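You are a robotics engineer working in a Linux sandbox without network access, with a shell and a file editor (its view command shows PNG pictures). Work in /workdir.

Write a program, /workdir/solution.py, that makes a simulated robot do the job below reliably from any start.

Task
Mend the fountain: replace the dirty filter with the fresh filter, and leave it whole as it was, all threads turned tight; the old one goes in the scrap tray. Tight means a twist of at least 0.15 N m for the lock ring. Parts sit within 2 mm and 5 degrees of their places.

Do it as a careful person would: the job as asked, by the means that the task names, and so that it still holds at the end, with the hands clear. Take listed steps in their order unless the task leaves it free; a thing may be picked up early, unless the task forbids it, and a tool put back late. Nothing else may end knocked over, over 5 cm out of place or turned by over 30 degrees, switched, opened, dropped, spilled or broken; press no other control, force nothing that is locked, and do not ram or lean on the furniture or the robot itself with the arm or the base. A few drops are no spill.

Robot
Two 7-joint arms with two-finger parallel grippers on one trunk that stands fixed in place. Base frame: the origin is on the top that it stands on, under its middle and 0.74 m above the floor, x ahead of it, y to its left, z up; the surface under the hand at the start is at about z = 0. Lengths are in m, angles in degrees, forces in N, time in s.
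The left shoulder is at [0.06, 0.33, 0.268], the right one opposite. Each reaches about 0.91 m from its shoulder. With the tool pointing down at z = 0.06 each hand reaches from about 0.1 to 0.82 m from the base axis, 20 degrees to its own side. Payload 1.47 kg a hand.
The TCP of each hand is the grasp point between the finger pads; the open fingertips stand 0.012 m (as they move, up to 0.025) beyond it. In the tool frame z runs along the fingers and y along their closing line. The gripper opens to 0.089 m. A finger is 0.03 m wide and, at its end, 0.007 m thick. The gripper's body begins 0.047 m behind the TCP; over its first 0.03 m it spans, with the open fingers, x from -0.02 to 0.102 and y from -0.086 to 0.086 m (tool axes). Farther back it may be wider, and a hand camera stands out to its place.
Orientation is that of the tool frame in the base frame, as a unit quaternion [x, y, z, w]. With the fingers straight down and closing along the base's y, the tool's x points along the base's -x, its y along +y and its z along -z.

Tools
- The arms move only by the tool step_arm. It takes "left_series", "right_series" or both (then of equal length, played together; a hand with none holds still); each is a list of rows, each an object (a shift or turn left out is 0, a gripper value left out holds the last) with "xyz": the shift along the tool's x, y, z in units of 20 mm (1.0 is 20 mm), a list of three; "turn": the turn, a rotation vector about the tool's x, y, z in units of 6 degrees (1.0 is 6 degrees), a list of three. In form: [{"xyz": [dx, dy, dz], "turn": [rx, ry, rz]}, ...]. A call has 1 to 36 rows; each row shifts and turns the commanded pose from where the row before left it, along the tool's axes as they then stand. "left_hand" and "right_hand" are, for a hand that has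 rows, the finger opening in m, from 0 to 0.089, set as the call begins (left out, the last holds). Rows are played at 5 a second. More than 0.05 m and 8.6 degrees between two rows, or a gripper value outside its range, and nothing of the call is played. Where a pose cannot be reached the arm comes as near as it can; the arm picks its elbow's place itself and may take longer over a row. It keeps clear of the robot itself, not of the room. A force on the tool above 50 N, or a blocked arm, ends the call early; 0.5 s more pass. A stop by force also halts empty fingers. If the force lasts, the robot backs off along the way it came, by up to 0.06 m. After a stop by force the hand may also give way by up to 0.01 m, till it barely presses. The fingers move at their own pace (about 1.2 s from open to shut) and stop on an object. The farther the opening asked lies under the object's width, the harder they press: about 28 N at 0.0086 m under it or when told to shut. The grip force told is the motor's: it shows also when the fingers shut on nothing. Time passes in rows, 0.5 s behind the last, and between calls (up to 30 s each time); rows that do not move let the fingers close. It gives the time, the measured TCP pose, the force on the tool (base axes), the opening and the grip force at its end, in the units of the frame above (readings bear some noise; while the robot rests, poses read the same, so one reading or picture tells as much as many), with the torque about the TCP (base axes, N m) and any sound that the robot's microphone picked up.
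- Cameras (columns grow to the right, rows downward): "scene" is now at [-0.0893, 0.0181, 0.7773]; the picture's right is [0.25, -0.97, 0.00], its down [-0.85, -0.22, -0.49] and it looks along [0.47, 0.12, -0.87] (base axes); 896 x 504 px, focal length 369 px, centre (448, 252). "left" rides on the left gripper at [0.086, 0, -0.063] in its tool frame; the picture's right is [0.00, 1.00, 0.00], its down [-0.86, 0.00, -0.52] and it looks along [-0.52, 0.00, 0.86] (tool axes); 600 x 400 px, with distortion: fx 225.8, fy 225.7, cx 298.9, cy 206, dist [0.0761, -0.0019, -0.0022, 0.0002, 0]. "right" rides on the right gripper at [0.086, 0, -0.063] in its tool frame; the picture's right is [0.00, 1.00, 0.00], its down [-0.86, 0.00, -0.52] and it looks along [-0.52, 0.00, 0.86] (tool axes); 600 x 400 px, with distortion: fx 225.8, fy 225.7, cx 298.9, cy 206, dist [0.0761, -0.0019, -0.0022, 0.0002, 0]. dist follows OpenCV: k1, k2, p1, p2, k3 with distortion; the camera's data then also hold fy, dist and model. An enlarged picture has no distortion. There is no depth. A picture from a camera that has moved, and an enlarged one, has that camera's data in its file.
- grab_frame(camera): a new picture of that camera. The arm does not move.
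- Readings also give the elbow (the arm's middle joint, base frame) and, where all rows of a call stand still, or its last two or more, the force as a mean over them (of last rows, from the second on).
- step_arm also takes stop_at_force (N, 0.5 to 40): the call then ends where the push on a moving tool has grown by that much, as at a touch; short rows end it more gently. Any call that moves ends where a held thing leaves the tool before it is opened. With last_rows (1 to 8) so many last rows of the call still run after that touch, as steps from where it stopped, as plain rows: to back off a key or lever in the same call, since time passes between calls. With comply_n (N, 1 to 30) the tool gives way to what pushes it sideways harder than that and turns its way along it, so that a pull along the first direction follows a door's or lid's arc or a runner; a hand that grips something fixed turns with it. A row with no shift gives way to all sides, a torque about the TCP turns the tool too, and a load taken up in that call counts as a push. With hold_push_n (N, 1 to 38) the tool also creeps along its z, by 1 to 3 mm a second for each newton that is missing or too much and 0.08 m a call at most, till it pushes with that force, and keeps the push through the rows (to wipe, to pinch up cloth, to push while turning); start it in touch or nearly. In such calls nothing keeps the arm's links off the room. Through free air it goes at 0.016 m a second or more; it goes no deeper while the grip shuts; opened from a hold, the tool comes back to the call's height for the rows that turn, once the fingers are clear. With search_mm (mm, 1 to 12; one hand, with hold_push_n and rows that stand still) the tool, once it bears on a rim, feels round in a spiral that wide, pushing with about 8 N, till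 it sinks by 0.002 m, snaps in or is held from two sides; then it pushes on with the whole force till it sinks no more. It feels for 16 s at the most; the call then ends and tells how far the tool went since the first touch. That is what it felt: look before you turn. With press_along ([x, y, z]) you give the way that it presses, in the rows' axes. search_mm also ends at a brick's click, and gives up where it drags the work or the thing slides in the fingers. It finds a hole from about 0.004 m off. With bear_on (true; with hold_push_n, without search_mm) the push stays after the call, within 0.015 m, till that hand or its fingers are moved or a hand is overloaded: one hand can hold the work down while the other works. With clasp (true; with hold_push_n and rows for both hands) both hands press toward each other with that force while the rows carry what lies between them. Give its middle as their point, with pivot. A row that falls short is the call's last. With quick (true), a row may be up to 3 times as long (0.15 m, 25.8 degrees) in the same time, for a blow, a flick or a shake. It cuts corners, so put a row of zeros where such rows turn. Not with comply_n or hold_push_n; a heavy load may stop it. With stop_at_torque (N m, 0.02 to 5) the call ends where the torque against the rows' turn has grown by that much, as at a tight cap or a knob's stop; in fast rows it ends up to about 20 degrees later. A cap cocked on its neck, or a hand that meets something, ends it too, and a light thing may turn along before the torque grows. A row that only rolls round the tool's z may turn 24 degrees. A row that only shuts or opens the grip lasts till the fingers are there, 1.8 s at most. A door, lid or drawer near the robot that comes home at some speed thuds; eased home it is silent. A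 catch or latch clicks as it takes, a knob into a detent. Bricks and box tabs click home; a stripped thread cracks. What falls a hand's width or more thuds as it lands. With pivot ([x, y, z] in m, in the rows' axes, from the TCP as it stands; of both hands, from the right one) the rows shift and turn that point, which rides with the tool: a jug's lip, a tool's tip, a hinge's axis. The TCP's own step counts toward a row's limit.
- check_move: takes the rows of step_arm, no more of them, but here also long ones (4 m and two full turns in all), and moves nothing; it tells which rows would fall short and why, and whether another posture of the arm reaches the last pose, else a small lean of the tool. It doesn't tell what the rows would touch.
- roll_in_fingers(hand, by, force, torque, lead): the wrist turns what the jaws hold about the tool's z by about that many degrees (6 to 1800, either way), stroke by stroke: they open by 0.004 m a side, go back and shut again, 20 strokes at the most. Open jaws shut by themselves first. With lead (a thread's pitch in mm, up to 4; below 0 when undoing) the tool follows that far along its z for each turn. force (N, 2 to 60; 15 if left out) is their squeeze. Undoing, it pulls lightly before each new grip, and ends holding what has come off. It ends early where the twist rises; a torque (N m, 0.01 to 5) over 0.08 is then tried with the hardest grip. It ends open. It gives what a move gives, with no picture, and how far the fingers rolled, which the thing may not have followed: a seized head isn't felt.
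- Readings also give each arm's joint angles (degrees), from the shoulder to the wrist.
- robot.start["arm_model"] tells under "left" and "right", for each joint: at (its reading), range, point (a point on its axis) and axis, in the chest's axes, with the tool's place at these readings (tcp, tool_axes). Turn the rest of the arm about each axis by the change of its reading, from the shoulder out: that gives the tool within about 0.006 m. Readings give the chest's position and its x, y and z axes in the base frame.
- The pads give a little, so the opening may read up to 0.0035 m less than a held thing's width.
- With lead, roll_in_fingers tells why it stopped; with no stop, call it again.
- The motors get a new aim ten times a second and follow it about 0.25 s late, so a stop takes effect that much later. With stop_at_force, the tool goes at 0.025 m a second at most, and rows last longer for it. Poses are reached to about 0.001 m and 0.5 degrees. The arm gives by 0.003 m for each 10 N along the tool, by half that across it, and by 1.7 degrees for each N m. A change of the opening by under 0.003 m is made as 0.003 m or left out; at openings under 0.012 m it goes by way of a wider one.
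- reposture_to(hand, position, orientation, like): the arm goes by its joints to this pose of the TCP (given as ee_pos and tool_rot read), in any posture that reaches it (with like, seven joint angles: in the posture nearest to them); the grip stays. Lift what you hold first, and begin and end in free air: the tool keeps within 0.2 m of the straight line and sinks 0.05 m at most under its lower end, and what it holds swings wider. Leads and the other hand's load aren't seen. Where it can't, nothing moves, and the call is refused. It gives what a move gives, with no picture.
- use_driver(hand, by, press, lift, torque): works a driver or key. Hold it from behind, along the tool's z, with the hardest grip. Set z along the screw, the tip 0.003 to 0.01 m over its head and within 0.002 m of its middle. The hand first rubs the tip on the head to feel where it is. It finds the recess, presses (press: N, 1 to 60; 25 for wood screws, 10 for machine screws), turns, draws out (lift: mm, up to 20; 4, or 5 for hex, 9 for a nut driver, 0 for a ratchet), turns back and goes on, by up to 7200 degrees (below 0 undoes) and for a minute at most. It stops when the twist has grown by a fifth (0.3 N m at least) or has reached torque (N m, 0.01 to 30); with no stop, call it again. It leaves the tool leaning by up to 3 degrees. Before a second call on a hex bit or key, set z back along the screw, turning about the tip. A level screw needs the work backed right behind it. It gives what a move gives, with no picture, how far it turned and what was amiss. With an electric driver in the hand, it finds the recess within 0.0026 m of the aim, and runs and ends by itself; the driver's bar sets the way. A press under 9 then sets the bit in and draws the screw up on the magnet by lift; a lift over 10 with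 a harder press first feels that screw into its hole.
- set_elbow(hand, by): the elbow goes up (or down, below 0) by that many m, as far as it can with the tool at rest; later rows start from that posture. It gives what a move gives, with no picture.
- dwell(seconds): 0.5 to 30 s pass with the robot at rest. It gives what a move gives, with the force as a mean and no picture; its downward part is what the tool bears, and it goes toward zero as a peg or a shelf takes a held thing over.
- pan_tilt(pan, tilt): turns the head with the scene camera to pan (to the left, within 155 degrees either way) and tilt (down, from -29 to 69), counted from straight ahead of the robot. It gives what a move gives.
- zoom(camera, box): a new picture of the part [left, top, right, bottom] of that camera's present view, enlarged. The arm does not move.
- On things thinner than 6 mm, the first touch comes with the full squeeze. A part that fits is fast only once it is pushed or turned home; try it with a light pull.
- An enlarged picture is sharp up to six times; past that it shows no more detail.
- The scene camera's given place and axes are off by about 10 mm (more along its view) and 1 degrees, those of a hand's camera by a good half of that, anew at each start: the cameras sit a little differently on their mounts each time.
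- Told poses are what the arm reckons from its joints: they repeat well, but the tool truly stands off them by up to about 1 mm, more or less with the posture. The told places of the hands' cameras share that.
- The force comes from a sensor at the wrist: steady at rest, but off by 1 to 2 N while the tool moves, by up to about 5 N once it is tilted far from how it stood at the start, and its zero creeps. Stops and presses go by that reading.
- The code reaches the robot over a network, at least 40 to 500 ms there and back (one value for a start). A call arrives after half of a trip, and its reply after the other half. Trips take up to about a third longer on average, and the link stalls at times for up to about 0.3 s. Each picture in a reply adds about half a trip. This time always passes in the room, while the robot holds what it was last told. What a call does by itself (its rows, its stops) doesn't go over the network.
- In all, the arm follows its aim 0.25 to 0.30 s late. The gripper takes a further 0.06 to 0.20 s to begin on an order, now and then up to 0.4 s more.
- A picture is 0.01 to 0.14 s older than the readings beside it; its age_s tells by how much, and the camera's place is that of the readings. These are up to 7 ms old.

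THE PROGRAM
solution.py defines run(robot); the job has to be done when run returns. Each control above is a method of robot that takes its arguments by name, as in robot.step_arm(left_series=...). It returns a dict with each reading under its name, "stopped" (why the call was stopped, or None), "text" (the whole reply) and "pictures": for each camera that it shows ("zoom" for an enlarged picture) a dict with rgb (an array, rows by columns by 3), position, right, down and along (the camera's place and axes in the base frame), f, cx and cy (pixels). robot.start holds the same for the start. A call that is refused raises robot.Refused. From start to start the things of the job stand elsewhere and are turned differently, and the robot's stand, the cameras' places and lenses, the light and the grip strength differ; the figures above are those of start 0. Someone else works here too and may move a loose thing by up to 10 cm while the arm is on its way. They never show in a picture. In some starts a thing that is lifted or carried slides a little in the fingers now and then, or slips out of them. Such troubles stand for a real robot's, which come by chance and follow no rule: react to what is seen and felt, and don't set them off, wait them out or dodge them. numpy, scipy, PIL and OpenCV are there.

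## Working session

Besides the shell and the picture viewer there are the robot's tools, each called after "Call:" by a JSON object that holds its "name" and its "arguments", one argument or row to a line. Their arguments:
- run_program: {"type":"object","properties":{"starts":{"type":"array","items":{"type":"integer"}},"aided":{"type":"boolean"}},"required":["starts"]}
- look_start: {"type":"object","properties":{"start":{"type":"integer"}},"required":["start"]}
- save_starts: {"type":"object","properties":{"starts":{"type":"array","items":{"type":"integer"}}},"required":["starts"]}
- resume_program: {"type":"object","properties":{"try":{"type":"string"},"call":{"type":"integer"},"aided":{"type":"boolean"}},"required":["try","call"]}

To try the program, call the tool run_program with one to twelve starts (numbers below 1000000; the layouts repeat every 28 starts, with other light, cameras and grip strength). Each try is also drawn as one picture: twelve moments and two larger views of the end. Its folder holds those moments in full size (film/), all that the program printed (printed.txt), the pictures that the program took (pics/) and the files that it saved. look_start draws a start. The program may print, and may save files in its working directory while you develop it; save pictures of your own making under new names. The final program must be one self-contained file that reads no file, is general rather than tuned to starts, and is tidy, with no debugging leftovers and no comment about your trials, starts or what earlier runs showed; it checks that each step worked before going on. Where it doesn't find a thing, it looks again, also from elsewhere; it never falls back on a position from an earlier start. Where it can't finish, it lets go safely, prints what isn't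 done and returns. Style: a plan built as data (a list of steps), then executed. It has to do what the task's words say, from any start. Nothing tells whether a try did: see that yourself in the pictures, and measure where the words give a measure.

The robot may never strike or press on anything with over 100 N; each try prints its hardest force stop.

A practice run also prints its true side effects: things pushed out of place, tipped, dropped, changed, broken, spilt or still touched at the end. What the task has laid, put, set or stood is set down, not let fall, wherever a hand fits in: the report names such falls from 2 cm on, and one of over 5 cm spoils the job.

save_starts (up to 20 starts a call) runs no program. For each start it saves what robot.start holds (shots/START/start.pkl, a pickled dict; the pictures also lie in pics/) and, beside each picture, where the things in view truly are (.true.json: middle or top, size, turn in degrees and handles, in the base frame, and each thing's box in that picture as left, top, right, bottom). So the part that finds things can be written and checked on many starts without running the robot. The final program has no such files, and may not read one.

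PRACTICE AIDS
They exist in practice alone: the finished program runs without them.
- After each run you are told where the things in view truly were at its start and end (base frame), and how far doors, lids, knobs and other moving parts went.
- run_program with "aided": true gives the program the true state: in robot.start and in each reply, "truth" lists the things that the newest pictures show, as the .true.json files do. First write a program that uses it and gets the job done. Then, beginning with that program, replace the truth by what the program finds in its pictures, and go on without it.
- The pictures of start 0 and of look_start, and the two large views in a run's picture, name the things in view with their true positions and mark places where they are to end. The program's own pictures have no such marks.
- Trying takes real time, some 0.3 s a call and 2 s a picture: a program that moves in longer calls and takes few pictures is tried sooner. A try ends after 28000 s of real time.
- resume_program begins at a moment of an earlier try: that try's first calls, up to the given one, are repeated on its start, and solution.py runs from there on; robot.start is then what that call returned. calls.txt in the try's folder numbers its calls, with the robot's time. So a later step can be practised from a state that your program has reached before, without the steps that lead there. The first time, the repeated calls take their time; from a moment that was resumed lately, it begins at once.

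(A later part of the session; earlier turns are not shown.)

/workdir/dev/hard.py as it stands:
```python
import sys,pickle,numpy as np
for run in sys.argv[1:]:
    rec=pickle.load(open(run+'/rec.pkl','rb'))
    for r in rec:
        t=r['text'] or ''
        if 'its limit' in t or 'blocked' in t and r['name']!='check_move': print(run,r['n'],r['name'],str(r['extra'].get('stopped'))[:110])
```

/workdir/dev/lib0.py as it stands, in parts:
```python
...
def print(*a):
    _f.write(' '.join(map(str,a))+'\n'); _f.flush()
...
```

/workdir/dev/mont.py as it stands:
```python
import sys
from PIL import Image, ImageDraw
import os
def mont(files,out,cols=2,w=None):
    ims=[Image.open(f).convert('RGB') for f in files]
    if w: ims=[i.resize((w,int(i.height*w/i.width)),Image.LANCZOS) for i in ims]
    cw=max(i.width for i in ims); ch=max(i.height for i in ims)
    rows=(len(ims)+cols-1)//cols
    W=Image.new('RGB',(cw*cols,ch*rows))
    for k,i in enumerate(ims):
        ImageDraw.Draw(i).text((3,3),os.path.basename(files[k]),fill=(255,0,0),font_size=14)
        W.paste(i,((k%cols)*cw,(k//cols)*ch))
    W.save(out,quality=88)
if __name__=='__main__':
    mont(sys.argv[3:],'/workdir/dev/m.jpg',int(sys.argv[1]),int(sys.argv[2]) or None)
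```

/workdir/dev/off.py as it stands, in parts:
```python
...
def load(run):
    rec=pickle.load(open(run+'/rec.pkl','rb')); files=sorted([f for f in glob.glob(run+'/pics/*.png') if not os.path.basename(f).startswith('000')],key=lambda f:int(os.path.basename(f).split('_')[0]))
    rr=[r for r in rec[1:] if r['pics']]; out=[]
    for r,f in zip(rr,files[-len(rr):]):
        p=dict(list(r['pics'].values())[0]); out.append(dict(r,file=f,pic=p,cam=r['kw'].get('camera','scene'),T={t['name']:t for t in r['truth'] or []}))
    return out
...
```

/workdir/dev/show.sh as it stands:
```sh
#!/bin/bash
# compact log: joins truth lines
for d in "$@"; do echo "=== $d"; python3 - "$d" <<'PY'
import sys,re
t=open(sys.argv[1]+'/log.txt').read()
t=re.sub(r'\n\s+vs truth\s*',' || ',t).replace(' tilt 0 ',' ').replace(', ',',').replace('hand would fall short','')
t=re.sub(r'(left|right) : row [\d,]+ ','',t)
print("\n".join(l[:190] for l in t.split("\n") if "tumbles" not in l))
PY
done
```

```bash
cd /workdir && cat src/g_watch.py; ls runs/044_start53 runs/044_start53/pics | tail -40
```

```text
# ---------------------------------------------------------------- finding and measuring

# Shares of a shape's edges that have to match.
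SURE = 0.55
LIKELY = 0.42
PERHAPS = 0.3


def outline(pose, radius, *heights):
    return carry(pose, np.concatenate([circle(radius, z)[0] for z in heights]))


class Watch:
    """Keeps the room up to date from what the three cameras see."""

    def __init__(self, rig, room, arms):
        self.room, self.arms, self.head = room, arms, Camera(rig, "scene")
        self.overviews, self.sightings = [], []

    def look_round(self, first=None, angles=(50, 0, -50, -25, 25, 75, 110)):
        """Wide views of the table: from the first arm where it is, from the head, and from both hands."""
        if first:
            yield first.camera.wide()
        for arm in self.arms:
            arm.stand_by()
        yield self.head.wide()
        for arm in self.arms:
            for angle in angles:
                if arm.travel(arm.lookout(angle), None if arm.load else WIDE_OPEN):
                    yield arm.camera.wide()
            arm.stand_by()

    def survey(self):
        self.overviews = []
        for wide in self.look_round(angles=(100, 50, 0, -50)):
            self.overviews.append(wide)
            self.room.carve(wide)
            if not self.sightings and (view := self.spot_fountain(wide)):
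                self.sight(view)
        self.room.chart(self.overviews)
        if not self.sightings:
            raise Trouble("the fountain is not to be seen")

    def search_fountain(self, arm=None):
        if not any(map(self.spot_fountain, self.look_round(arm))):
            raise Trouble("the fountain is not to be seen")

    def spot_fountain(self, wide):
        """Find the fountain by its flower or its brim, however it is tilted. Gives the close view of it."""
        mark = FLOWER if CAP in self.room.stack else BRIM
        tilts = [turn(*around(tilt, angle)) for tilt, count in ((0, 1), (5, 6), (10, 12), (14, 18))
                 for angle in range(0, 360, 360 // count)]
        for spot in islice(wide.patches(mark, self.room.table + mark.seat), 3):
            view = wide.camera.close_up(outline(shift(*spot[:2], self.room.table), 0.11, 0.07, 0.14)).past_load()
            top = view.fit(mark.shape, spins(mark, shift(*spot)), spread(0.024), LYING)[1]
            offsets = np.vstack([spread(0.006, 0.003) + depth * unit(view.eye - spot) for depth in (-0.015, 0, 0.015)])
            if self.fit_fountain(view, top @ tilts @ shift(z=-mark.seat), offsets):
                return view
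        return None

    def fit_fountain(self, view, guesses, offsets):
        quality, pose = view.fit(self.room.fountain(set(self.room.stack) - {STEM}), guesses, offsets, FREE, 0.003)
        LOG("  sight", view.camera.name, round(quality, 2), pose[:3, 3], round(tilt_of(pose), 1)); CMP(BASIN, pose)  #DEV
        if quality > SURE:
            self.room.poses[BASIN] = pose
            self.room.explain(BASIN)
        return quality > SURE

    def sight(self, view):
        """Work out from this view of the fountain and all earlier ones where it and the cameras truly are."""
        pose = self.room.poses[BASIN]
        self.sightings.append((view, inverse(view.pose) @ pose))
        cameras = [self.head] + [arm.camera for arm in self.arms]
        marks = np.vstack([around(0.07, np.arange(0, 360, 90), 0.08), around(0.03, np.arange(0, 360, 120), 0.15)])

        def misfit(changes):
            errors = dict(zip(cameras, changes[6:].reshape(3, 6)))
            rays = [unit(carry(inverse(nudged(view.told, errors[view.camera])) @ nudged(pose, changes[:6]), marks))
                    - unit(carry(seen, marks)) for view, seen in self.sightings]
            return np.concatenate([np.ravel(rays) / 0.002, changes[6:] / np.tile([7, 7, 12, 0.6, 0.6, 0.6], 3)])

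        changes = least_squares(misfit, np.zeros(24)).x.reshape(4, 6)
        for camera, change in zip(cameras, changes[1:]):
            camera.error = nudged(np.eye(4), change)
        self.room.poses[BASIN] = nudged(pose, changes[0])
        self.changes = changes  #DEV

    def calibrate(self):
        """Look at the fountain with each hand from sides that differ as much as can be."""
        for arm in self.arms:
            arm.other.stand_by()
            middle = shift(*carry(self.room.poses[BASIN], (0, 0, 0.11)))
            tools = np.array([middle @ pointing(heading, lean) @ shift(z=-0.14)
                              for heading in range(0, 360, 20) for lean in (-25, 0, 25)])
            costs = arm.strain(tools) + crowding(arm.clearance(tools, WIDE_OPEN), 0.03)
            novelty, count = np.full(len(tools), 2.0), 0
            while count < 4 and costs.min() < np.inf:
                best = np.argmax(novelty - costs)
                costs[best] = np.inf
                if arm.travel(tools[best], WIDE_OPEN):
                    view = arm.camera.close_up(self.fountain_outline(0.02))
                    self.room.carve(view)
                    offsets = np.vstack([spread(0.03, 0.003) + (0, 0, z) for z in np.linspace(-0.024, 0.024, 7)])
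                    if self.fit_fountain(view, [self.room.poses[BASIN]], offsets):
                        self.sight(view)
                        count += 1
                    changes = (tools - tools[best])[:, :3, :3]
                    novelty = np.minimum(novelty, length(changes[:, :, 1]) + 2 * length(changes[:, 2]))
        if len(self.sightings) < 4:
            raise Trouble("the fountain could not be seen from enough sides")
        self.room.table = outline(self.room.poses[BASIN], BASIN_FOOT, 0.0)[:, 2].min()
        self.room.chart(self.overviews + [view for view, _ in self.sightings])
        LOG("  calibrated", self.changes[1:].round(2), "table", self.room.table); CMP(BASIN, self.room.poses[BASIN])  #DEV

    def fountain_outline(self, margin):
        pose = self.room.poses[BASIN]
        return np.vstack([outline(pose, BASIN.radius + margin, 0.08), outline(pose, 0.02 + margin, 0.17)])

    def past_fountain(self, view):
        return view.past_load().behind(Group([BASIN.shape, self.room.fountain()]), self.room.poses[BASIN])

    def fit_lying(self, view, thing, spot, reach, step):
        """The best fit of a thing that lies near a spot, in any way that it may have fallen."""
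        floor, offsets = self.room.floor(thing, spot), spread(reach, step)
        fits = [view.fit(thing.shape, spins(thing, floor), offsets, LYING, step)]
        for tilt in thing.tilts if thing in self.room.fallen else []:
            pose = view.fit(thing.shape, floor @ turns(15) @ thing.lying(turn(x=tilt)), offsets, FALLEN, step)[1]
            fits.append(view.fit(thing.shape, spins(thing, pose), spread(0), FALLEN))
        if len(fits) > 1: LOG("    tumbles", [(round(q, 2), round(tilt_of(p))) for q, p in fits])  #DEV
        return max([fit for fit in fits if view.has_colour(thing, fit[1])], key=first_of, default=(0.0, floor))

    def spot(self, view, thing):
        """The fits of a thing lying anywhere on the table or on the fountain in a view, the best first."""
        view, room = self.past_fountain(view), self.room
        spots = view.patches(thing, room.table + thing.height / 2)
        if thing in room.fallen:
            high = view.patches(thing, room.floor(thing, room.poses[BASIN][:3, 3])[2, 3] + thing.height / 2)
            spots = chain(islice(filter(room.is_bare, spots), 3),
                          (spot for spot in high if BASIN in room.under(shift(*spot))))
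        fits = [self.fit_lying(view, thing, spot, 0.02, 0.003) for spot in islice(spots, 5)]
        return sorted(fits, key=first_of, reverse=True)

    def find(self, thing):
        fits = [fit for view in self.overviews for fit in self.spot(view, thing)]
        quality, pose = max(fits, key=first_of, default=(0.0, None))
        LOG("  find", thing.name, round(quality, 2))  #DEV
        if quality < SURE:
            self.search(thing)
        else:
            self.room.poses[thing] = pose
            self.room.explain(thing)
        CMP(thing, self.room.poses[thing])  #DEV

    def search(self, thing, arm=None):
        """Look for a thing from one place after another."""
        self.room.forget(thing)
        for wide in self.look_round(arm):
            for quality, pose in self.spot(wide, thing)[:2]:
                LOG("  search", thing.name, wide.camera.name, round(quality, 2))  #DEV
                if quality > PERHAPS and self.measure(wide.camera, thing, pose):
                    return self.room.explain(thing)
        raise Trouble(f"the {thing.name} is not to be seen")

    def measure(self, camera, thing, guess):
        """Fit a thing that lies near a guessed pose. Tells whether it is there."""
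        spot, half = thing.middle(guess), thing.height / 2
        view = self.past_fountain(camera.close_up(outline(shift(*spot), max(thing.radius + 0.02, 0.06), -half, half)))
        quality, pose = self.fit_lying(view, thing, spot, 0.016, 0.002)
        if 0 < quality < SURE:
            quality, pose = view.refine(thing.shape, pose, FREE)
        LOG("  measure", thing.name, round(quality, 2), round(tilt_of(pose))); CMP(thing, pose)  #DEV
        if quality > SURE:
            self.room.poses[thing] = pose if tilt_of(pose) > 5 else upright(pose, self.room.floor(thing, spot)[2, 3])
        return quality > SURE

    def measure_fountain(self, view):
        """Fit the fountain as a whole, and then without the discs, which may sit off its axis."""
        basin = self.room.poses[BASIN]
        quality, pose = view.fit(self.room.fountain(), spins(BASIN, basin), spread(0.016), LYING)
        LOG("  fountain", round(quality, 2)); CMP(BASIN, pose)  #DEV
        if quality < LIKELY:
            self.search_fountain(view.camera.arm)
            raise Trouble("the fountain is not where it was")
        pose = pose @ turn(z=yaw_of(basin) - yaw_of(pose))
        pose = view.refine(self.room.fountain([RING, STEM, PETALS, CAP]), pose, CENTRED, widths=(0.0005, 0.0003))[1]
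        self.room.poses[BASIN] = shift(*carry(pose, (0, 0, 0.12))) @ turn(z=yaw_of(basin)) @ shift(z=-0.12)
        CMP(BASIN, self.room.poses[BASIN])  #DEV

    def measure_on_post(self, arm, thing):
        """See where the fountain stands, and how its top part sits on it. Gives its height above its seat."""
        view = arm.camera.close_up(self.fountain_outline(0.005))
        self.measure_fountain(view)
        basin = self.room.poses[BASIN]
        view = view.behind(self.room.fountain(set(self.room.stack) - {thing}), basin)
        quality, pose = view.fit(thing.shape, spins(thing, self.room.pose_of(thing)), spread(0.002), STRUNG)
        LOG("  on post", thing.name, round(quality, 2), view.has_colour(thing, pose), ((inverse(basin) @ pose)[:3, 3] * 1000 - (0, 0, thing.seat * 1000)).round(1), round(tilt_of(pose), 1)); CMP(thing, pose)  #DEV
        if quality < (LIKELY if thing in self.room.fallen else PERHAPS) or not view.has_colour(thing, pose):
            self.room.forget(thing)
            self.room.fallen.add(thing)
            raise Trouble(f"the {thing.name} is not on the post")
        self.room.fallen.discard(thing)
        self.room.stack[thing] = shift(z=self.room.stack[thing][2, 3]) @ turn(z=yaw_of(pose) - yaw_of(basin))
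        return pose[2, 3] - basin[2, 3] - thing.seat

    def measure_load(self, arm, also=np.zeros((0, 3))):
        """See how the thing sits in the fingers. Gives the view past it."""
        thing, guess = arm.load, arm.load_pose
        view = arm.camera.close_up(np.vstack([outline(guess, max(thing.radius + 0.02, 0.06), 0.0, thing.height), also]))
        pads = carry(guess, (0, 0, thing.hold))
        guesses = [about(pads, turn(*angle * arm.pose[:3, 1])) @ guess for angle in range(-24, 25, 8)]
        slid = view.fit(thing.shape, guesses, spread(0.012, axes=arm.pose[:3, ::2].T), SLID)
        held = view.refine(thing.shape, guess, HELD, widths=(0.001, 0.0005, 0.0003))
        quality, pose = held if held[0] > slid[0] - 0.08 else slid
        LOG("  load", arm.name, thing.name, round(slid[0], 2), round(held[0], 2), ((inverse(arm.pose) @ (pose - guess))[:3, 3] * 1000).round(1), turn_of(inverse(arm.pose) @ pose @ inverse(guess) @ arm.pose).round(1)); CMP(thing, pose)  #DEV
        if quality > LIKELY:
            arm.grip = inverse(pose) @ arm.pose
        return view.past_load()
121_zoom.json
121_zoom.png
130_zoom.json
130_zoom.png
136_zoom.json
136_zoom.png
140_zoom.json
140_zoom.png
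149_left.json
149_left.png
150_right.json
150_right.png
157_scene.json
157_scene.png
158_zoom.json
158_zoom.png
162_zoom.json
162_zoom.png
168_left.json
168_left.png
169_right.json
169_right.png
175_zoom.json
175_zoom.png
178_left.json
178_left.png
179_right.json
179_right.png
185_zoom.json
185_zoom.png
189_left.json
189_left.png
190_right.json
190_right.png
196_zoom.json
196_zoom.png
199_left.json
199_left.png
200_right.json
200_right.png
```

```bash
cd /workdir && python3 dev/mont.py 2 700 runs/044_start53/pics/158_zoom.png runs/044_start53/pics/162_zoom.png runs/044_start53/pics/175_zoom.png runs/044_start53/pics/169_right.png; grep -n "petal" runs/044_start53/printed.txt | tail -8
```

```text
1:take off the petal ring: the petal ring slipped out of the fingers
2:take off the petal ring: something is in the way of the petal ring
3:take off the petal ring: something is in the way of the petal ring
4:take off the petal ring: something is in the way of the petal ring
5:take off the petal ring: something is in the way of the petal ring
6:Not done: take off the petal ring; take off the flower stem; unscrew the lock ring; take off the drinking dish; put the dirty filter in the scrap tray; put in the fresh filter; put back the drinking dish; put back the lock ring; tighten the lock ring; put back the flower stem; put back the petal ring; put back the nozzle cap; press the nozzle cap home; take the hands clear
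```

View /workdir/dev/m.jpg

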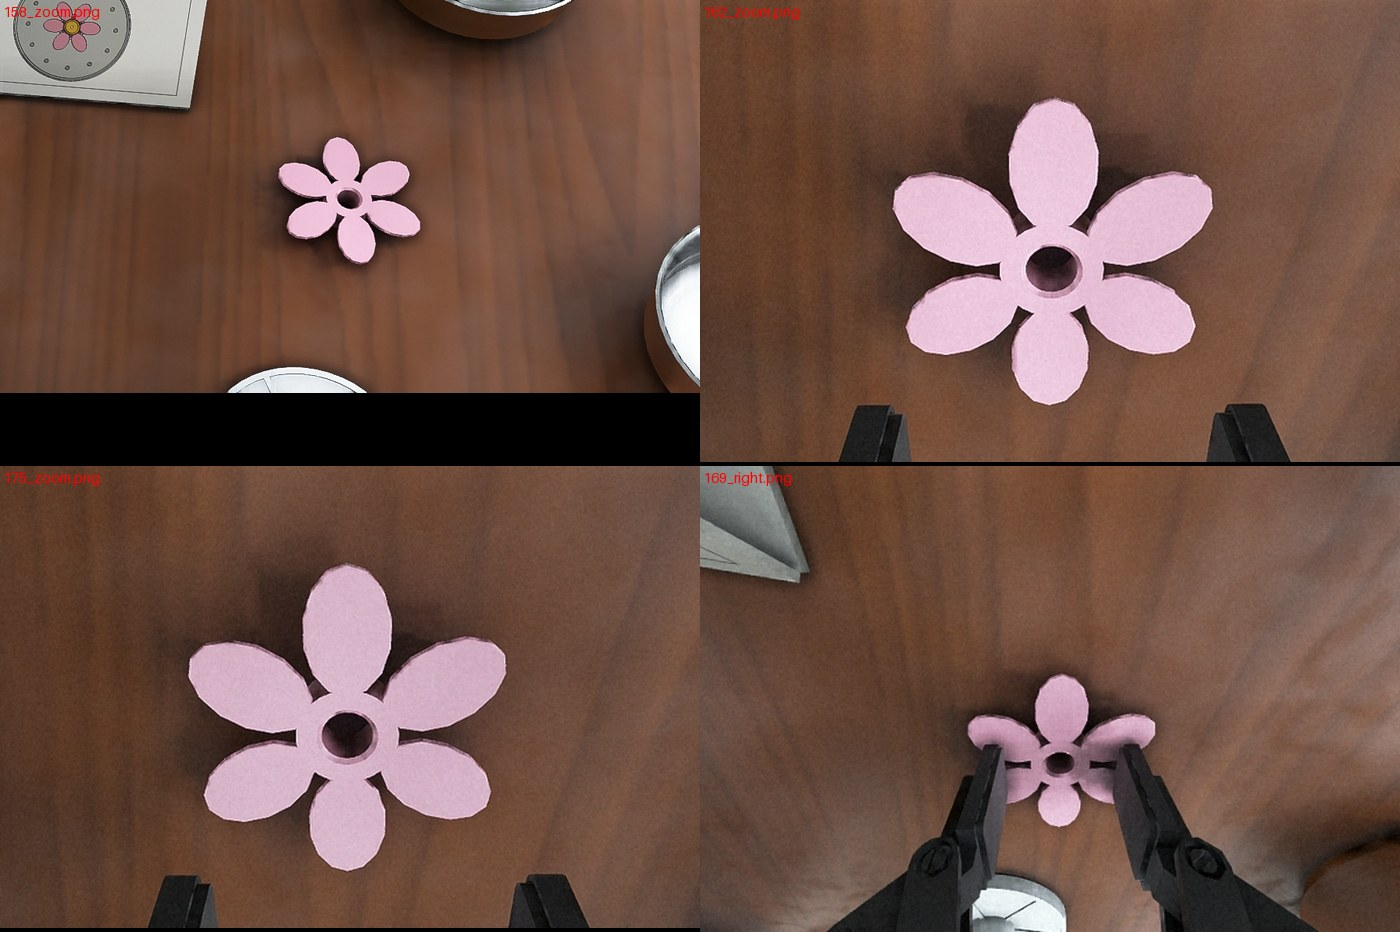

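```bash
cd /workdir && dev/show.sh runs/044_start61 | cut -c1-330 | sed -n '12,200p' | grep -v "fountain 0\|on post\|  load" | head -70; python3 dev/hard.py runs/044_start63 runs/044_start61
```

```text
  sight right 0.86 [0.2451,0.1946,-0.0017] 0.1 || [-0.8,0.5,1.3] -1 [82]
  calibrated [[1.03,1.57,-2.78,-0.36,0.23,0.01],[0.59,4.03,3.16,0.21,-0.1,0.09],[11.76,-0.27,-5.06,0.18,0.04,-0.16]] table -0.002 || [-0.5,0.3,1.1] -1 [82]
[82] t=166.0 2 find the scrap tray
  find scrap tray 0.82 || [3.8,-1.8,0.9] 0 [82]
[82] t=166.0 3 free the fresh filter if the fountain stands on it
[82] t=166.0 4 find the fresh filter
  find fresh filter 0.77 || [0.4,0.5,1.1] -4 [82]
[82] t=166.0 5 pull off the nozzle cap
  holds petal ring [('r',0.3,-106)] 8
  HEARD pop [91]
  pried 3 0.0235 [0.2,-0.5,-1.6]
  holds nozzle cap [('r',1.3,-121)] 44
TROUBLE [101] the right arm did not get through pop
  holds nozzle cap [('r',1.2,-121)] 44
  check right [0.2456,0.1951,0.1781] -121 4 (row 2: joint 6,7 at its end (1 is at the shoulder); short by 0.013 m and 2.0 degrees; another posture of the arm reaches the last pose)
  check right [0.2456,0.1951,0.1781] -121 4 (row 3: joint 6,7 at its end (1 is at the shoulder); short by 0.013 m and 0.0 degrees; another posture of the arm reaches the last pose)
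  check right [0.2456,0.1951,0.1781] -151 4 (row 2: joint 6,7 at its end (1 is at the shoulder); short by 0.014 m and 27.0 degrees; another posture of the arm reaches the last pose)
  check right [0.2456,0.1951,0.1781] -151 4 (row 3: joint 6,7 at its end (1 is at the shoulder); short by 0.093 m and 0.0 degrees; another posture of the arm reaches the last pose)
  check right [0.2456,0.1951,0.1781] 179 5 (row 2: joint 6,7 at its end (1 is at the shoulder); short by 0.007 m and 27.0 degrees; another posture of the arm reaches the last pose)
  check right [0.2456,0.1951,0.1781] 179 5 (row 3: joint 6,7 at its end (1 is at the shoulder); short by 0.003 m and 13.0 degrees; another posture of the arm reaches the last pose)
  check right [0.2456,0.1951,0.1781] 149 6 (row 2: joint 6,7 at its end (1 is at the shoulder); short by 0.005 m and 27.0 degrees; another posture of the arm reaches the last pose)
  check right [0.2456,0.1951,0.1781] 149 6 (row 3: joint 6,7 at its end (1 is at the shoulder); short by 0.002 m and 13.0 degrees; another posture of the arm reaches the last pose)
  check right [0.2456,0.1951,0.1781] 119 6 (row 2: joint 6,7 at its end (1 is at the shoulder); short by 0.006 m and 34.0 degrees; another posture of the arm reaches the last pose)
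  check right [0.2456,0.1951,0.1781] 119 6 (row 3: joint 6,7 at its end (1 is at the shoulder); short by 0.004 m and 32.0 degrees; another posture of the arm reaches the last pose)
  check right [0.2456,0.1951,0.1781] -91 4 (row 2: joint 6 at its end (1 is at the shoulder); short by 0.011 m and 19.0 degrees; another posture of the arm reaches the last pose)
  check right [0.2456,0.1951,0.1781] -91 4 (row 3: joint 6 at its end (1 is at the shoulder); short by 0.011 m and 0.0 degrees; another posture of the arm reaches the last pose)
  check right [0.3353,-0.7232,0.398] 125 9 (row 1: joint 6,7 at its end (1 is at the shoulder); short by 0.116 m and 0.0 degrees; another posture of the arm reaches the last pose)
  seized 0.0235 [-0.0,-0.2,0.1] [-0.5,0.2,0.3]
  set down True [-0.5,-0.4,0.7] [0.3,0.04,-0.002]
  measure nozzle cap 0.93 0 || [-0.9,0.5,1.0]  [140]
[140] t=284.1 6 take off the petal ring
  holds petal ring [('l',2.3,149)] 44
  seized 0.0247 [0.6,-0.3,0.3] [-2.3,-1.7,0.1]
  set down True [1.0,-0.3,0.5] [0.33,-0.08,-0.002]
  measure petal ring 0.86 0 || [-2.0,0.1,0.8] 0 [155]
[155] t=318.0 7 take off the flower stem
  holds flower stem [('l',2.8,152)] 18
  seized 0.0209 [-0.1,0.3,0.9] [-1.6,-1.6,0.2]
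  set down True [1.0,-0.6,0.1] [0.21,0.01,-0.002]
  measure flower stem 0.79 0 || [-1.0,0.1,1.2] 0 [171]
[171] t=354.8 8 unscrew the lock ring
  holds lock ring [('l',3.1,149)] 44
  seized 0.0329 [-0.4,-0.2,0.1] [-1.3,-0.4,0.2]
  rolled 9 it has come off its thread and is still held -120.0 [-0.2,-0.5,9.9]
  set down True [-0.6,0.4,-2.5] [0.33,-0.2,-0.002]
  measure lock ring 0.73 0 || [-0.7,0.6,1.2]  [229]
[229] t=574.3 9 take off the drinking dish
  holds drinking dish [('l',3.1,119)] 18
  seized 0.0384 [-0.5,-0.2,-0.8] [-0.9,0.5,0.3]
  set down True [0.8,-0.3,0.0] [0.21,0.61,-0.002]
  measure drinking dish 0.94 0 || [0.5,0.1,1.8] 0 [245]
[245] t=618.4 10 put the dirty filter in the scrap tray
  holds dirty filter [('l',0.9,119)] 18
  seized 0.0329 [0.6,-0.8,-0.1] [-0.6,0.2,-0.4]
  measure scrap tray 0.81 0 || [0.5,-0.8,0.8] 0 [258]
  set down True [0.4,-0.5,0.6] [0.3595,0.4112,0.002]
  measure dirty filter 0.78 0 || [-0.6,-1.2,1.5] 0 [264]
[264] t=666.8 11 put in the fresh filter
  holds fresh filter [('l',1.6,123)] 18
  measure fresh filter 0.72 0 || [-1.4,0.1,1.7] -1 [268]
  seized 0.0329 [0.4,-1.0,0.7] [-0.9,0.1,-0.1]
  lowered False 2.8 [-0.6,0.1,-1.1]
[280] t=712.5 12 put back the drinking dish
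  holds drinking dish [('l',0.9,-135)] 12
  measure drinking dish 0.94 0 || [0.2,0.0,1.5] 0 [284]
  seized 0.0389 [0.2,0.3,0.2] [-1.0,0.1,1.0]
  lowered False 1.2 [-0.8,0.3,-1.4]
[298] t=760.3 13 put back the lock ring
  holds lock ring [('r',1.4,-135)] 128
  measure lock ring 0.69 0 || [1.4,0.9,1.1]  [306]
runs/044_start63 433 step_arm stopped in row 15 (right hand): the force on the tool passed its limit at 50 N (the readings are from after th
```

```bash
cd /workdir && dev/show.sh runs/044_start61 | cut -c1-200 | sed -n '/13 put back the lock/,$p' | grep -v "fountain 0\|on post\|  load" | head -16; python3 dev/rec.py runs/044_start61 96 104 "right_joint angles" right_ee_pos right_elbow;  python3 dev/rec.py runs/044_start63 428 436 left_ee_pos right_ee_pos right_contact_force heard | cut -c1-250; cat dev/rec.py
```

```text
[298] t=760.3 13 put back the lock ring
  holds lock ring [('r',1.4,-135)] 128
  measure lock ring 0.69 0 || [1.4,0.9,1.1]  [306]
  seized 0.0341 [-0.1,0.2,0.0] [-0.5,0.3,0.2]
  check right [0.2454,0.1936,0.1194] -120 6 (row 4: joint 6,7 at its end (1 is at the shoulder); short by 0.017 m and 1.0 degrees; another posture of the arm reaches the last pose)
  check right [0.2454,0.1936,0.1194] -120 6 (row 5: joint 6,7 at its end (1 is at the shoulder); short by 0.012 m and 0.0 degrees; another posture of the arm reaches the last pose)
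  check right [0.2455,0.1936,0.1194] -150 6 (row 4: joint 6,7 at its end (1 is at the shoulder); short by 0.108 m and 4.0 degrees; another posture of the arm reaches the last pose)
  check right [0.2455,0.1936,0.1194] -150 6 (row 5: joint 6,7 at its end (1 is at the shoulder); short by 0.09 m and 0.0 degrees; another posture of the arm reaches the last pose)
  check right [0.2457,0.1936,0.1194] 180 6 (row 3: joint 6,7 at its end (1 is at the shoulder); short by 0.018 m and 2.0 degrees; another posture of the arm reaches the last pose)
  check right [0.2457,0.1936,0.1194] 180 6 (row 4: the arm would meet the robot's body; short by 0.05 m and 7.0 degrees; another posture of the arm reaches the last pose)
  check right [0.2458,0.1936,0.1194] 150 6 (row 3: joint 6,7 at its end (1 is at the shoulder); short by 0.065 m and 11.0 degrees; another posture of the arm reaches the last pose)
  check right [0.2458,0.1936,0.1194] 150 6 (row 3: the arm would meet the robot's body; short by 0.004 m and 1.0 degrees; another posture of the arm reaches the last pose)
  check right [0.2458,0.1935,0.1194] 120 6 (row 3: joint 6,7 at its end (1 is at the shoulder); short by 0.098 m and 24.0 degrees; another posture of the arm reaches the last pose)
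  check right [0.2458,0.1935,0.1194] 120 6 (row 3: joint 6,7 at its end (1 is at the shoulder); short by 0.037 m and 12.0 degrees; another posture of the arm reaches the last pose)
  check right [0.2454,0.1935,0.1194] -90 6 (row 4: joint 6 at its end (1 is at the shoulder); short by 0.012 m and 1.0 degrees; another posture of the arm reaches the last pose)
  check right [0.2454,0.1935,0.1194] -90 6 (row 5: joint 6 at its end (1 is at the shoulder); short by 0.011 m and 0.0 degrees; another posture of the arm reaches the last pose)
96 step_ r series=10 hand=0.046 p 245.3,192.3,210.4 z 0.02,0.04,-1.00 yaw -119.7 F -0.3,0.4,-0.2 T -0.04,-0.04,0.00 w45.6  
97 set_e r
98 step_ r series=1 hand=0.046 p 245.1,191.6,210.1 z 0.02,0.04,-1.00 yaw -119.7 F 0.3,0.9,-0.7 T -0.11,0.04,0.00 w45.6  
99 set_e r
100 zoom r
101 step_ r series=1 p 245.0,190.7,209.8 z 0.01,0.03,-1.00 yaw -119.8 F 0.3,0.7,-0.6 T -0.11,0.03,0.00 w45.6  
102 grab_ l
103 grab_ r
104 step_ r series=1 hand=0.058 p 245.0,190.7,209.8 z 0.01,0.03,-1.00 yaw -119.7 F -0.2,0.8,-0.2 T -0.12,-0.02,0.00 w57.6  
428 step_ r series=3 hand=0.046 p 230.2,154.9,207.2 z -0.01,-0.00,-1.00 yaw -128.0 F 0.1,0.1,-0.1 T -0.01,0.02,0.03 w45.8  
429 zoom r
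430 step_ r series=1 hand=0.0 p 230.2,154.9,207.2 z -0.01,-0.00,-1.00 yaw -128.0 F 0.1,0.1,-0.1 T -0.02,0.03,0.03 w0.0  
431 step_ r series=2 p 231.1,155.2,197.9 z 0.00,0.00,-1.00 yaw -128.0 F 0.2,-0.1,-0.1 T 0.02,0.03,0.02 w0.0  
432 step_ r series=1 p 230.0,154.8,197.9 z 0.00,0.00,-1.00 yaw -128.0 F 0.2,0.1,0.0 T 0.00,0.03,0.02 w0.0  
433 step_ r series=27 force=20 p 230.7,155.4,186.5 z 0.00,0.00,-1.00 yaw -128.0 F -0.4,-0.9,1.5 T 0.00,0.01,0.02 w0.0 in row 15 : the force on the tool passed snap
434 step_ r series=5 p 231.1,155.6,216.1 z 0.00,0.01,-1.00 yaw -128.0 F -0.1,0.1,0.0 T -0.01,-0.01,0.01 w0.0  
435 step_ r series=1 hand=0.046 p 230.9,155.5,216.0 z 0.00,0.00,-1.00 yaw -128.0 F 0.0,0.1,-0.1 T -0.01,0.01,0.01 w46.5  
436 zoom r
import sys,pickle,numpy as np
from scipy.spatial.transform import Rotation as R
rec=pickle.load(open(sys.argv[1]+'/rec.pkl','rb')); a,b=int(sys.argv[2]),int(sys.argv[3]); names=sys.argv[4:]
f=lambda v,k=1,d=1:','.join(f'{x*k:.{d}f}' for x in v)
for r in rec[a:b+1]:
    if r['name']=='check_move': continue
    kw=r['kw']; h='left' if 'left_series' in kw else 'right' if 'right_series' in kw else kw.get('hand') or kw.get('camera'); s=r['state']
    o=[str(r['n']),r['name'][:5],str(h)[0]]
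    if r['name'] in('step_arm','roll_in_fingers'):
        M=R.from_quat(s[h+'_tool_rot']).as_matrix()
        o+=[' '.join(f"{k.split('_')[-1]}={round(v,3) if isinstance(v,float) else v}" for k,v in kw.items() if k not in('press_along','hand')),'p',f(s[h+'_ee_pos'],1000),'z',f(M[:,2],1,2),'yaw %.1f'%np.degrees(np.arctan2(-M[0,1],M[1,1])),'F',f(s[h+'_contact_force']),'T',f(s[h+'_ft_torque'],1,2),'w%.1f'%(s[h+'_width']*1000),str(r['extra'].get('stopped') or '')[8:60].replace(f'({h} hand)',''),str(r['extra'].get('heard') or '')]
    if r['pics']:
        for t in r['truth'] or []:
            if any(n in t['name'] for n in names): o+=[t['name'].split()[-1],f(t['centre'],1000),f"y{t['yaw']} t{t['tilt']}"]
    print(*o)
```

```bash
cd /workdir; python3 - <<'E'
import pickle,numpy as np
s=pickle.load(open('shots/0/start.pkl','rb'))
for j in s['arm_model']['right']['joints']: print(j)
print({k:v for k,v in s['arm_model']['right'].items() if k!='joints'})
rec=pickle.load(open('runs/044_start61/rec.pkl','rb'))
for r in rec[83:104]:
    if r['name'] in('step_arm','set_elbow'): print(r['n'],r['name'],r['state']['right_joint angles'],r['state']['right_elbow'],r['state']['right_ee_pos'], (r['extra'].get('text') or '')[:0])
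E
cat runs/04[34]_start*/log.txt | grep "  check" | sed -E 's/.*\(row [0-9]+: ([^;(]*).*/\1/' | sort | uniq -c | sort -rn
```

```text
     65 joint 6, 7 at its end 
     42 joint 6 at its end 
     19 the arm would meet the other arm
      7 the arm would meet the robot's body
      2 joint 1, 7 at its end 
      2 joint 1, 2 at its end Traceback (most recent call last):
  File "<stdin>", line 3, in <module>
KeyError: 'joints'
```

```bash
cd /workdir && python3 - <<'E'
import pickle,numpy as np
s=pickle.load(open('shots/0/start.pkl','rb'))
for k,v in s['arm_model']['right'].items(): print(k,v)
rec=pickle.load(open('runs/044_start61/rec.pkl','rb'))
for r in rec[83:104]:
    if r['name'] in('step_arm','set_elbow'): print(r['n'],r['name'],r['state']['right_joint angles'],r['state']['right_elbow'],r['state']['right_ee_pos'])
E
grep -c "  check" runs/04[34]_start*/log.txt
```

```text
at [36.42, -10.25, 2.97, 107.86, 0.52, 82.37, -140.75]
range [[-175.0, 175.0], [-116.0, 118.0], [-175.0, 175.0], [-3.0, 181.0], [-175.0, 175.0], [-95.0, 178.0], [-175.0, 175.0]]
point [[0.06, -0.33, 0.0], [0.06, -0.33, 0.0], [0.018, -0.361, 0.2884], [0.0579, -0.3281, 0.2977], [0.3283, -0.1062, 0.329], [0.3283, -0.1062, 0.329], [0.3871, -0.0581, 0.232]]
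axis [[0.0, 0.0, 1.0], [-0.5937, 0.8047, 0.0], [-0.1432, -0.1056, 0.984], [-0.6339, 0.7733, -0.0092], [0.7673, 0.6274, -0.1327], [-0.633, 0.7741, -0.0003], [0.0002, -0.0002, -1.0]]
slides [False, False, False, False, False, False, False]
tcp [0.3871, -0.0581, 0.0822]
tool_axes [[-1.0, -0.0004, -0.0002], [-0.0004, 1.0, -0.0002], [0.0002, -0.0002, -1.0]]
84 step_arm [124.8, -5.1, -57.2, 146.1, -10.3, -8.1, 2.5] [0.095, -0.3031, 0.5622] [0.2388, 0.1706, 0.2136]
85 step_arm [124.6, -5.0, -56.9, 146.1, -10.4, -8.1, 2.7] [0.0942, -0.3021, 0.5619] [0.2388, 0.1709, 0.2135]
87 step_arm [124.6, -5.0, -56.9, 146.1, -10.4, -8.1, 2.7] [0.0942, -0.3021, 0.5619] [0.2388, 0.1709, 0.2135]
88 step_arm [124.6, -5.0, -56.9, 146.1, -10.4, -8.1, 2.7] [0.0942, -0.3021, 0.5619] [0.2388, 0.1709, 0.2135]
89 step_arm [122.8, 17.5, -68.1, 140.2, -60.0, -28.1, 55.9] [0.043, -0.2141, 0.542] [0.2391, 0.1704, 0.1635]
90 step_arm [120.7, 17.0, -66.4, 139.4, -62.3, -27.7, 57.3] [0.0471, -0.2149, 0.5419] [0.2392, 0.1713, 0.1639]
91 step_arm [124.4, 20.6, -70.0, 142.2, -53.8, -33.5, 51.6] [0.0329, -0.203, 0.5362] [0.2385, 0.1709, 0.164]
92 step_arm [121.3, 16.9, -66.8, 139.9, -60.7, -27.9, 56.0] [0.0469, -0.2151, 0.542] [0.2387, 0.1717, 0.1652]
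93 step_arm [119.9, 17.0, -65.5, 139.4, -61.9, -27.9, 57.2] [0.048, -0.2139, 0.542] [0.2389, 0.1715, 0.163]
94 step_arm [116.4, 6.4, -61.3, 127.3, -105.4, -18.1, 96.5] [0.076, -0.2581, 0.556] [0.2388, 0.1721, 0.2145]
96 step_arm [82.1, 64.5, -59.3, 31.7, -128.2, -94.8, 174.7] [0.1431, -0.0629, 0.3701] [0.2453, 0.1923, 0.2104]
97 set_elbow [82.2, 64.5, -59.3, 31.8, -128.2, -94.8, 174.7] [0.1421, -0.0631, 0.37] [0.2451, 0.1925, 0.2107]
98 step_arm [83.3, 63.6, -59.3, 34.5, -128.8, -93.9, 173.7] [0.1371, -0.063, 0.374] [0.2451, 0.1916, 0.2101]
99 set_elbow [83.3, 63.6, -59.3, 34.4, -128.8, -93.9, 173.7] [0.1371, -0.063, 0.374] [0.245, 0.1917, 0.2101]
101 step_arm [82.3, 64.3, -59.2, 32.6, -128.3, -94.8, 174.4] [0.1408, -0.0629, 0.3711] [0.245, 0.1907, 0.2098]
runs/043_start10/log.txt:0
runs/043_start20/log.txt:16
runs/044_start49/log.txt:0
runs/044_start52/log.txt:0
runs/044_start53/log.txt:0
runs/044_start54/log.txt:5
runs/044_start55/log.txt:0
runs/044_start56/log.txt:0
runs/044_start57/log.txt:0
runs/044_start58/log.txt:0
runs/044_start61/log.txt:113
runs/044_start62/log.txt:0
runs/044_start63/log.txt:0
runs/044_start68/log.txt:3
```

```bash
cd /workdir && cat > dev/j5.py <<'E'
import pickle,numpy as np,sys,glob
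for run in sys.argv[1:]:
    try: rec=pickle.load(open(run+'/rec.pkl','rb'))
    except Exception: continue
    out=[]
    for h in('left','right'):
        J=np.array([r['state'][h+'_joint angles'] for r in rec]); n=np.array([r['n'] for r in rec])
        i=np.abs(J[:,4]).argmax()
        if abs(J[i,4])>60 or J[:,5].min()<10: out.append(f"{h[0]} maxj5 {J[i,4]:.0f} j6 {J[i,5]:.0f} @{n[i]} cnt>90 {(np.abs(J[:,4])>90).sum()} minj6 {J[:,5].min():.0f}@{n[J[:,5].argmin()]}")
    if out: print(run[5:],*out,sep=' | ')
E
python3 dev/j5.py runs/03[0-9]_start* runs/04*_start*; cat dev/exp.sh; ls dev/*.py | tr '\n' ' '
```

```text
031_start13 | r maxj5 -79 j6 78 @59 cnt>90 0 minj6 41@57
032_start13 | l maxj5 -52 j6 82 @100 cnt>90 0 minj6 -13@87 | r maxj5 -99 j6 70 @60 cnt>90 3 minj6 43@56
032_start21 | l maxj5 39 j6 9 @93 cnt>90 0 minj6 -1@94
032_start4 | l maxj5 75 j6 1 @111 cnt>90 0 minj6 1@111
033_start3 | r maxj5 -36 j6 95 @0 cnt>90 0 minj6 -28@69
033_start41 | l maxj5 110 j6 18 @81 cnt>90 5 minj6 9@75 | r maxj5 -93 j6 97 @128 cnt>90 3 minj6 21@355
035_start14 | r maxj5 78 j6 36 @73 cnt>90 0 minj6 25@256
035_start15 | r maxj5 111 j6 14 @73 cnt>90 5 minj6 12@74
035_start16 | r maxj5 -100 j6 21 @70 cnt>90 5 minj6 18@73
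035_start17 | r maxj5 94 j6 31 @71 cnt>90 1 minj6 29@69
035_start18 | r maxj5 -66 j6 28 @223 cnt>90 0 minj6 25@324
035_start32 | l maxj5 90 j6 22 @101 cnt>90 0 minj6 20@99
037_start15 | l maxj5 -33 j6 -14 @28 cnt>90 0 minj6 -14@28
038_start15 | l maxj5 -140 j6 77 @15 cnt>90 12 minj6 24@20 | r maxj5 159 j6 -72 @84 cnt>90 24 minj6 -95@75
039_start15 | l maxj5 -91 j6 116 @16 cnt>90 2 minj6 0@13
041_start15 | l maxj5 -128 j6 103 @24 cnt>90 9 minj6 -10@20 | r maxj5 -64 j6 79 @134 cnt>90 0 minj6 31@129
042_start15 | l maxj5 -127 j6 103 @22 cnt>90 45 minj6 -10@18 | r maxj5 -71 j6 91 @268 cnt>90 0 minj6 31@262
043_start20 | r maxj5 34 j6 74 @42 cnt>90 0 minj6 -25@101
044_start49 | l maxj5 86 j6 18 @109 cnt>90 0 minj6 17@107
044_start52 | r maxj5 120 j6 2 @91 cnt>90 5 minj6 -2@89
044_start53 | r maxj5 64 j6 57 @92 cnt>90 0 minj6 26@139
044_start54 | r maxj5 100 j6 25 @113 cnt>90 5 minj6 23@111
044_start55 | l maxj5 99 j6 14 @95 cnt>90 1 minj6 12@97
044_start56 | r maxj5 76 j6 41 @93 cnt>90 0 minj6 25@109
044_start58 | r maxj5 82 j6 28 @269 cnt>90 0 minj6 20@111
044_start61 | r maxj5 -163 j6 -46 @333 cnt>90 342 minj6 -96@106
044_start63 | r maxj5 123 j6 12 @90 cnt>90 12 minj6 8@88
044_start68 | l maxj5 70 j6 55 @98 cnt>90 0 minj6 24@144
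#!/bin/bash
# dev/exp.sh RUN file.py : builds solution.py with an experiment that defines _run(robot); RESTORE uses RUN's snapshots
cd /workdir
cat src/*.py dev/proxy.py > solution.py
python3 - "$1" >> solution.py <<'P'
import sys,zlib,base64
print('import zlib as _z, base64 as _b\n_SNAPS = _z.decompress(_b.b64decode(%r))'%base64.b64encode(zlib.compress(open(sys.argv[1]+'/snaps.pkl','rb').read())))
P
cat "$2" >> solution.py; python3 -m py_compile solution.py
python3 dev/lint.py solution.py
dev/col.py dev/col2.py dev/collect.py dev/dims.py dev/drops.py dev/e1.py dev/ed.py dev/env.py dev/hard.py dev/hue.py dev/j5.py dev/lay.py dev/lib0.py dev/lint.py dev/maps.py dev/mont.py dev/off.py dev/post.py dev/pots.py dev/pots2.py dev/probe_self.py dev/proxy.py dev/rec.py dev/shapes0.py dev/stands.py dev/t.py dev/t1.py dev/t2.py dev/t3.py dev/t4.py dev/t5.py dev/t6.py dev/t7.py dev/t8.py dev/t9.py dev/u1.py dev/u2.py dev/v0.py dev/widths.py dev/x.py 
```

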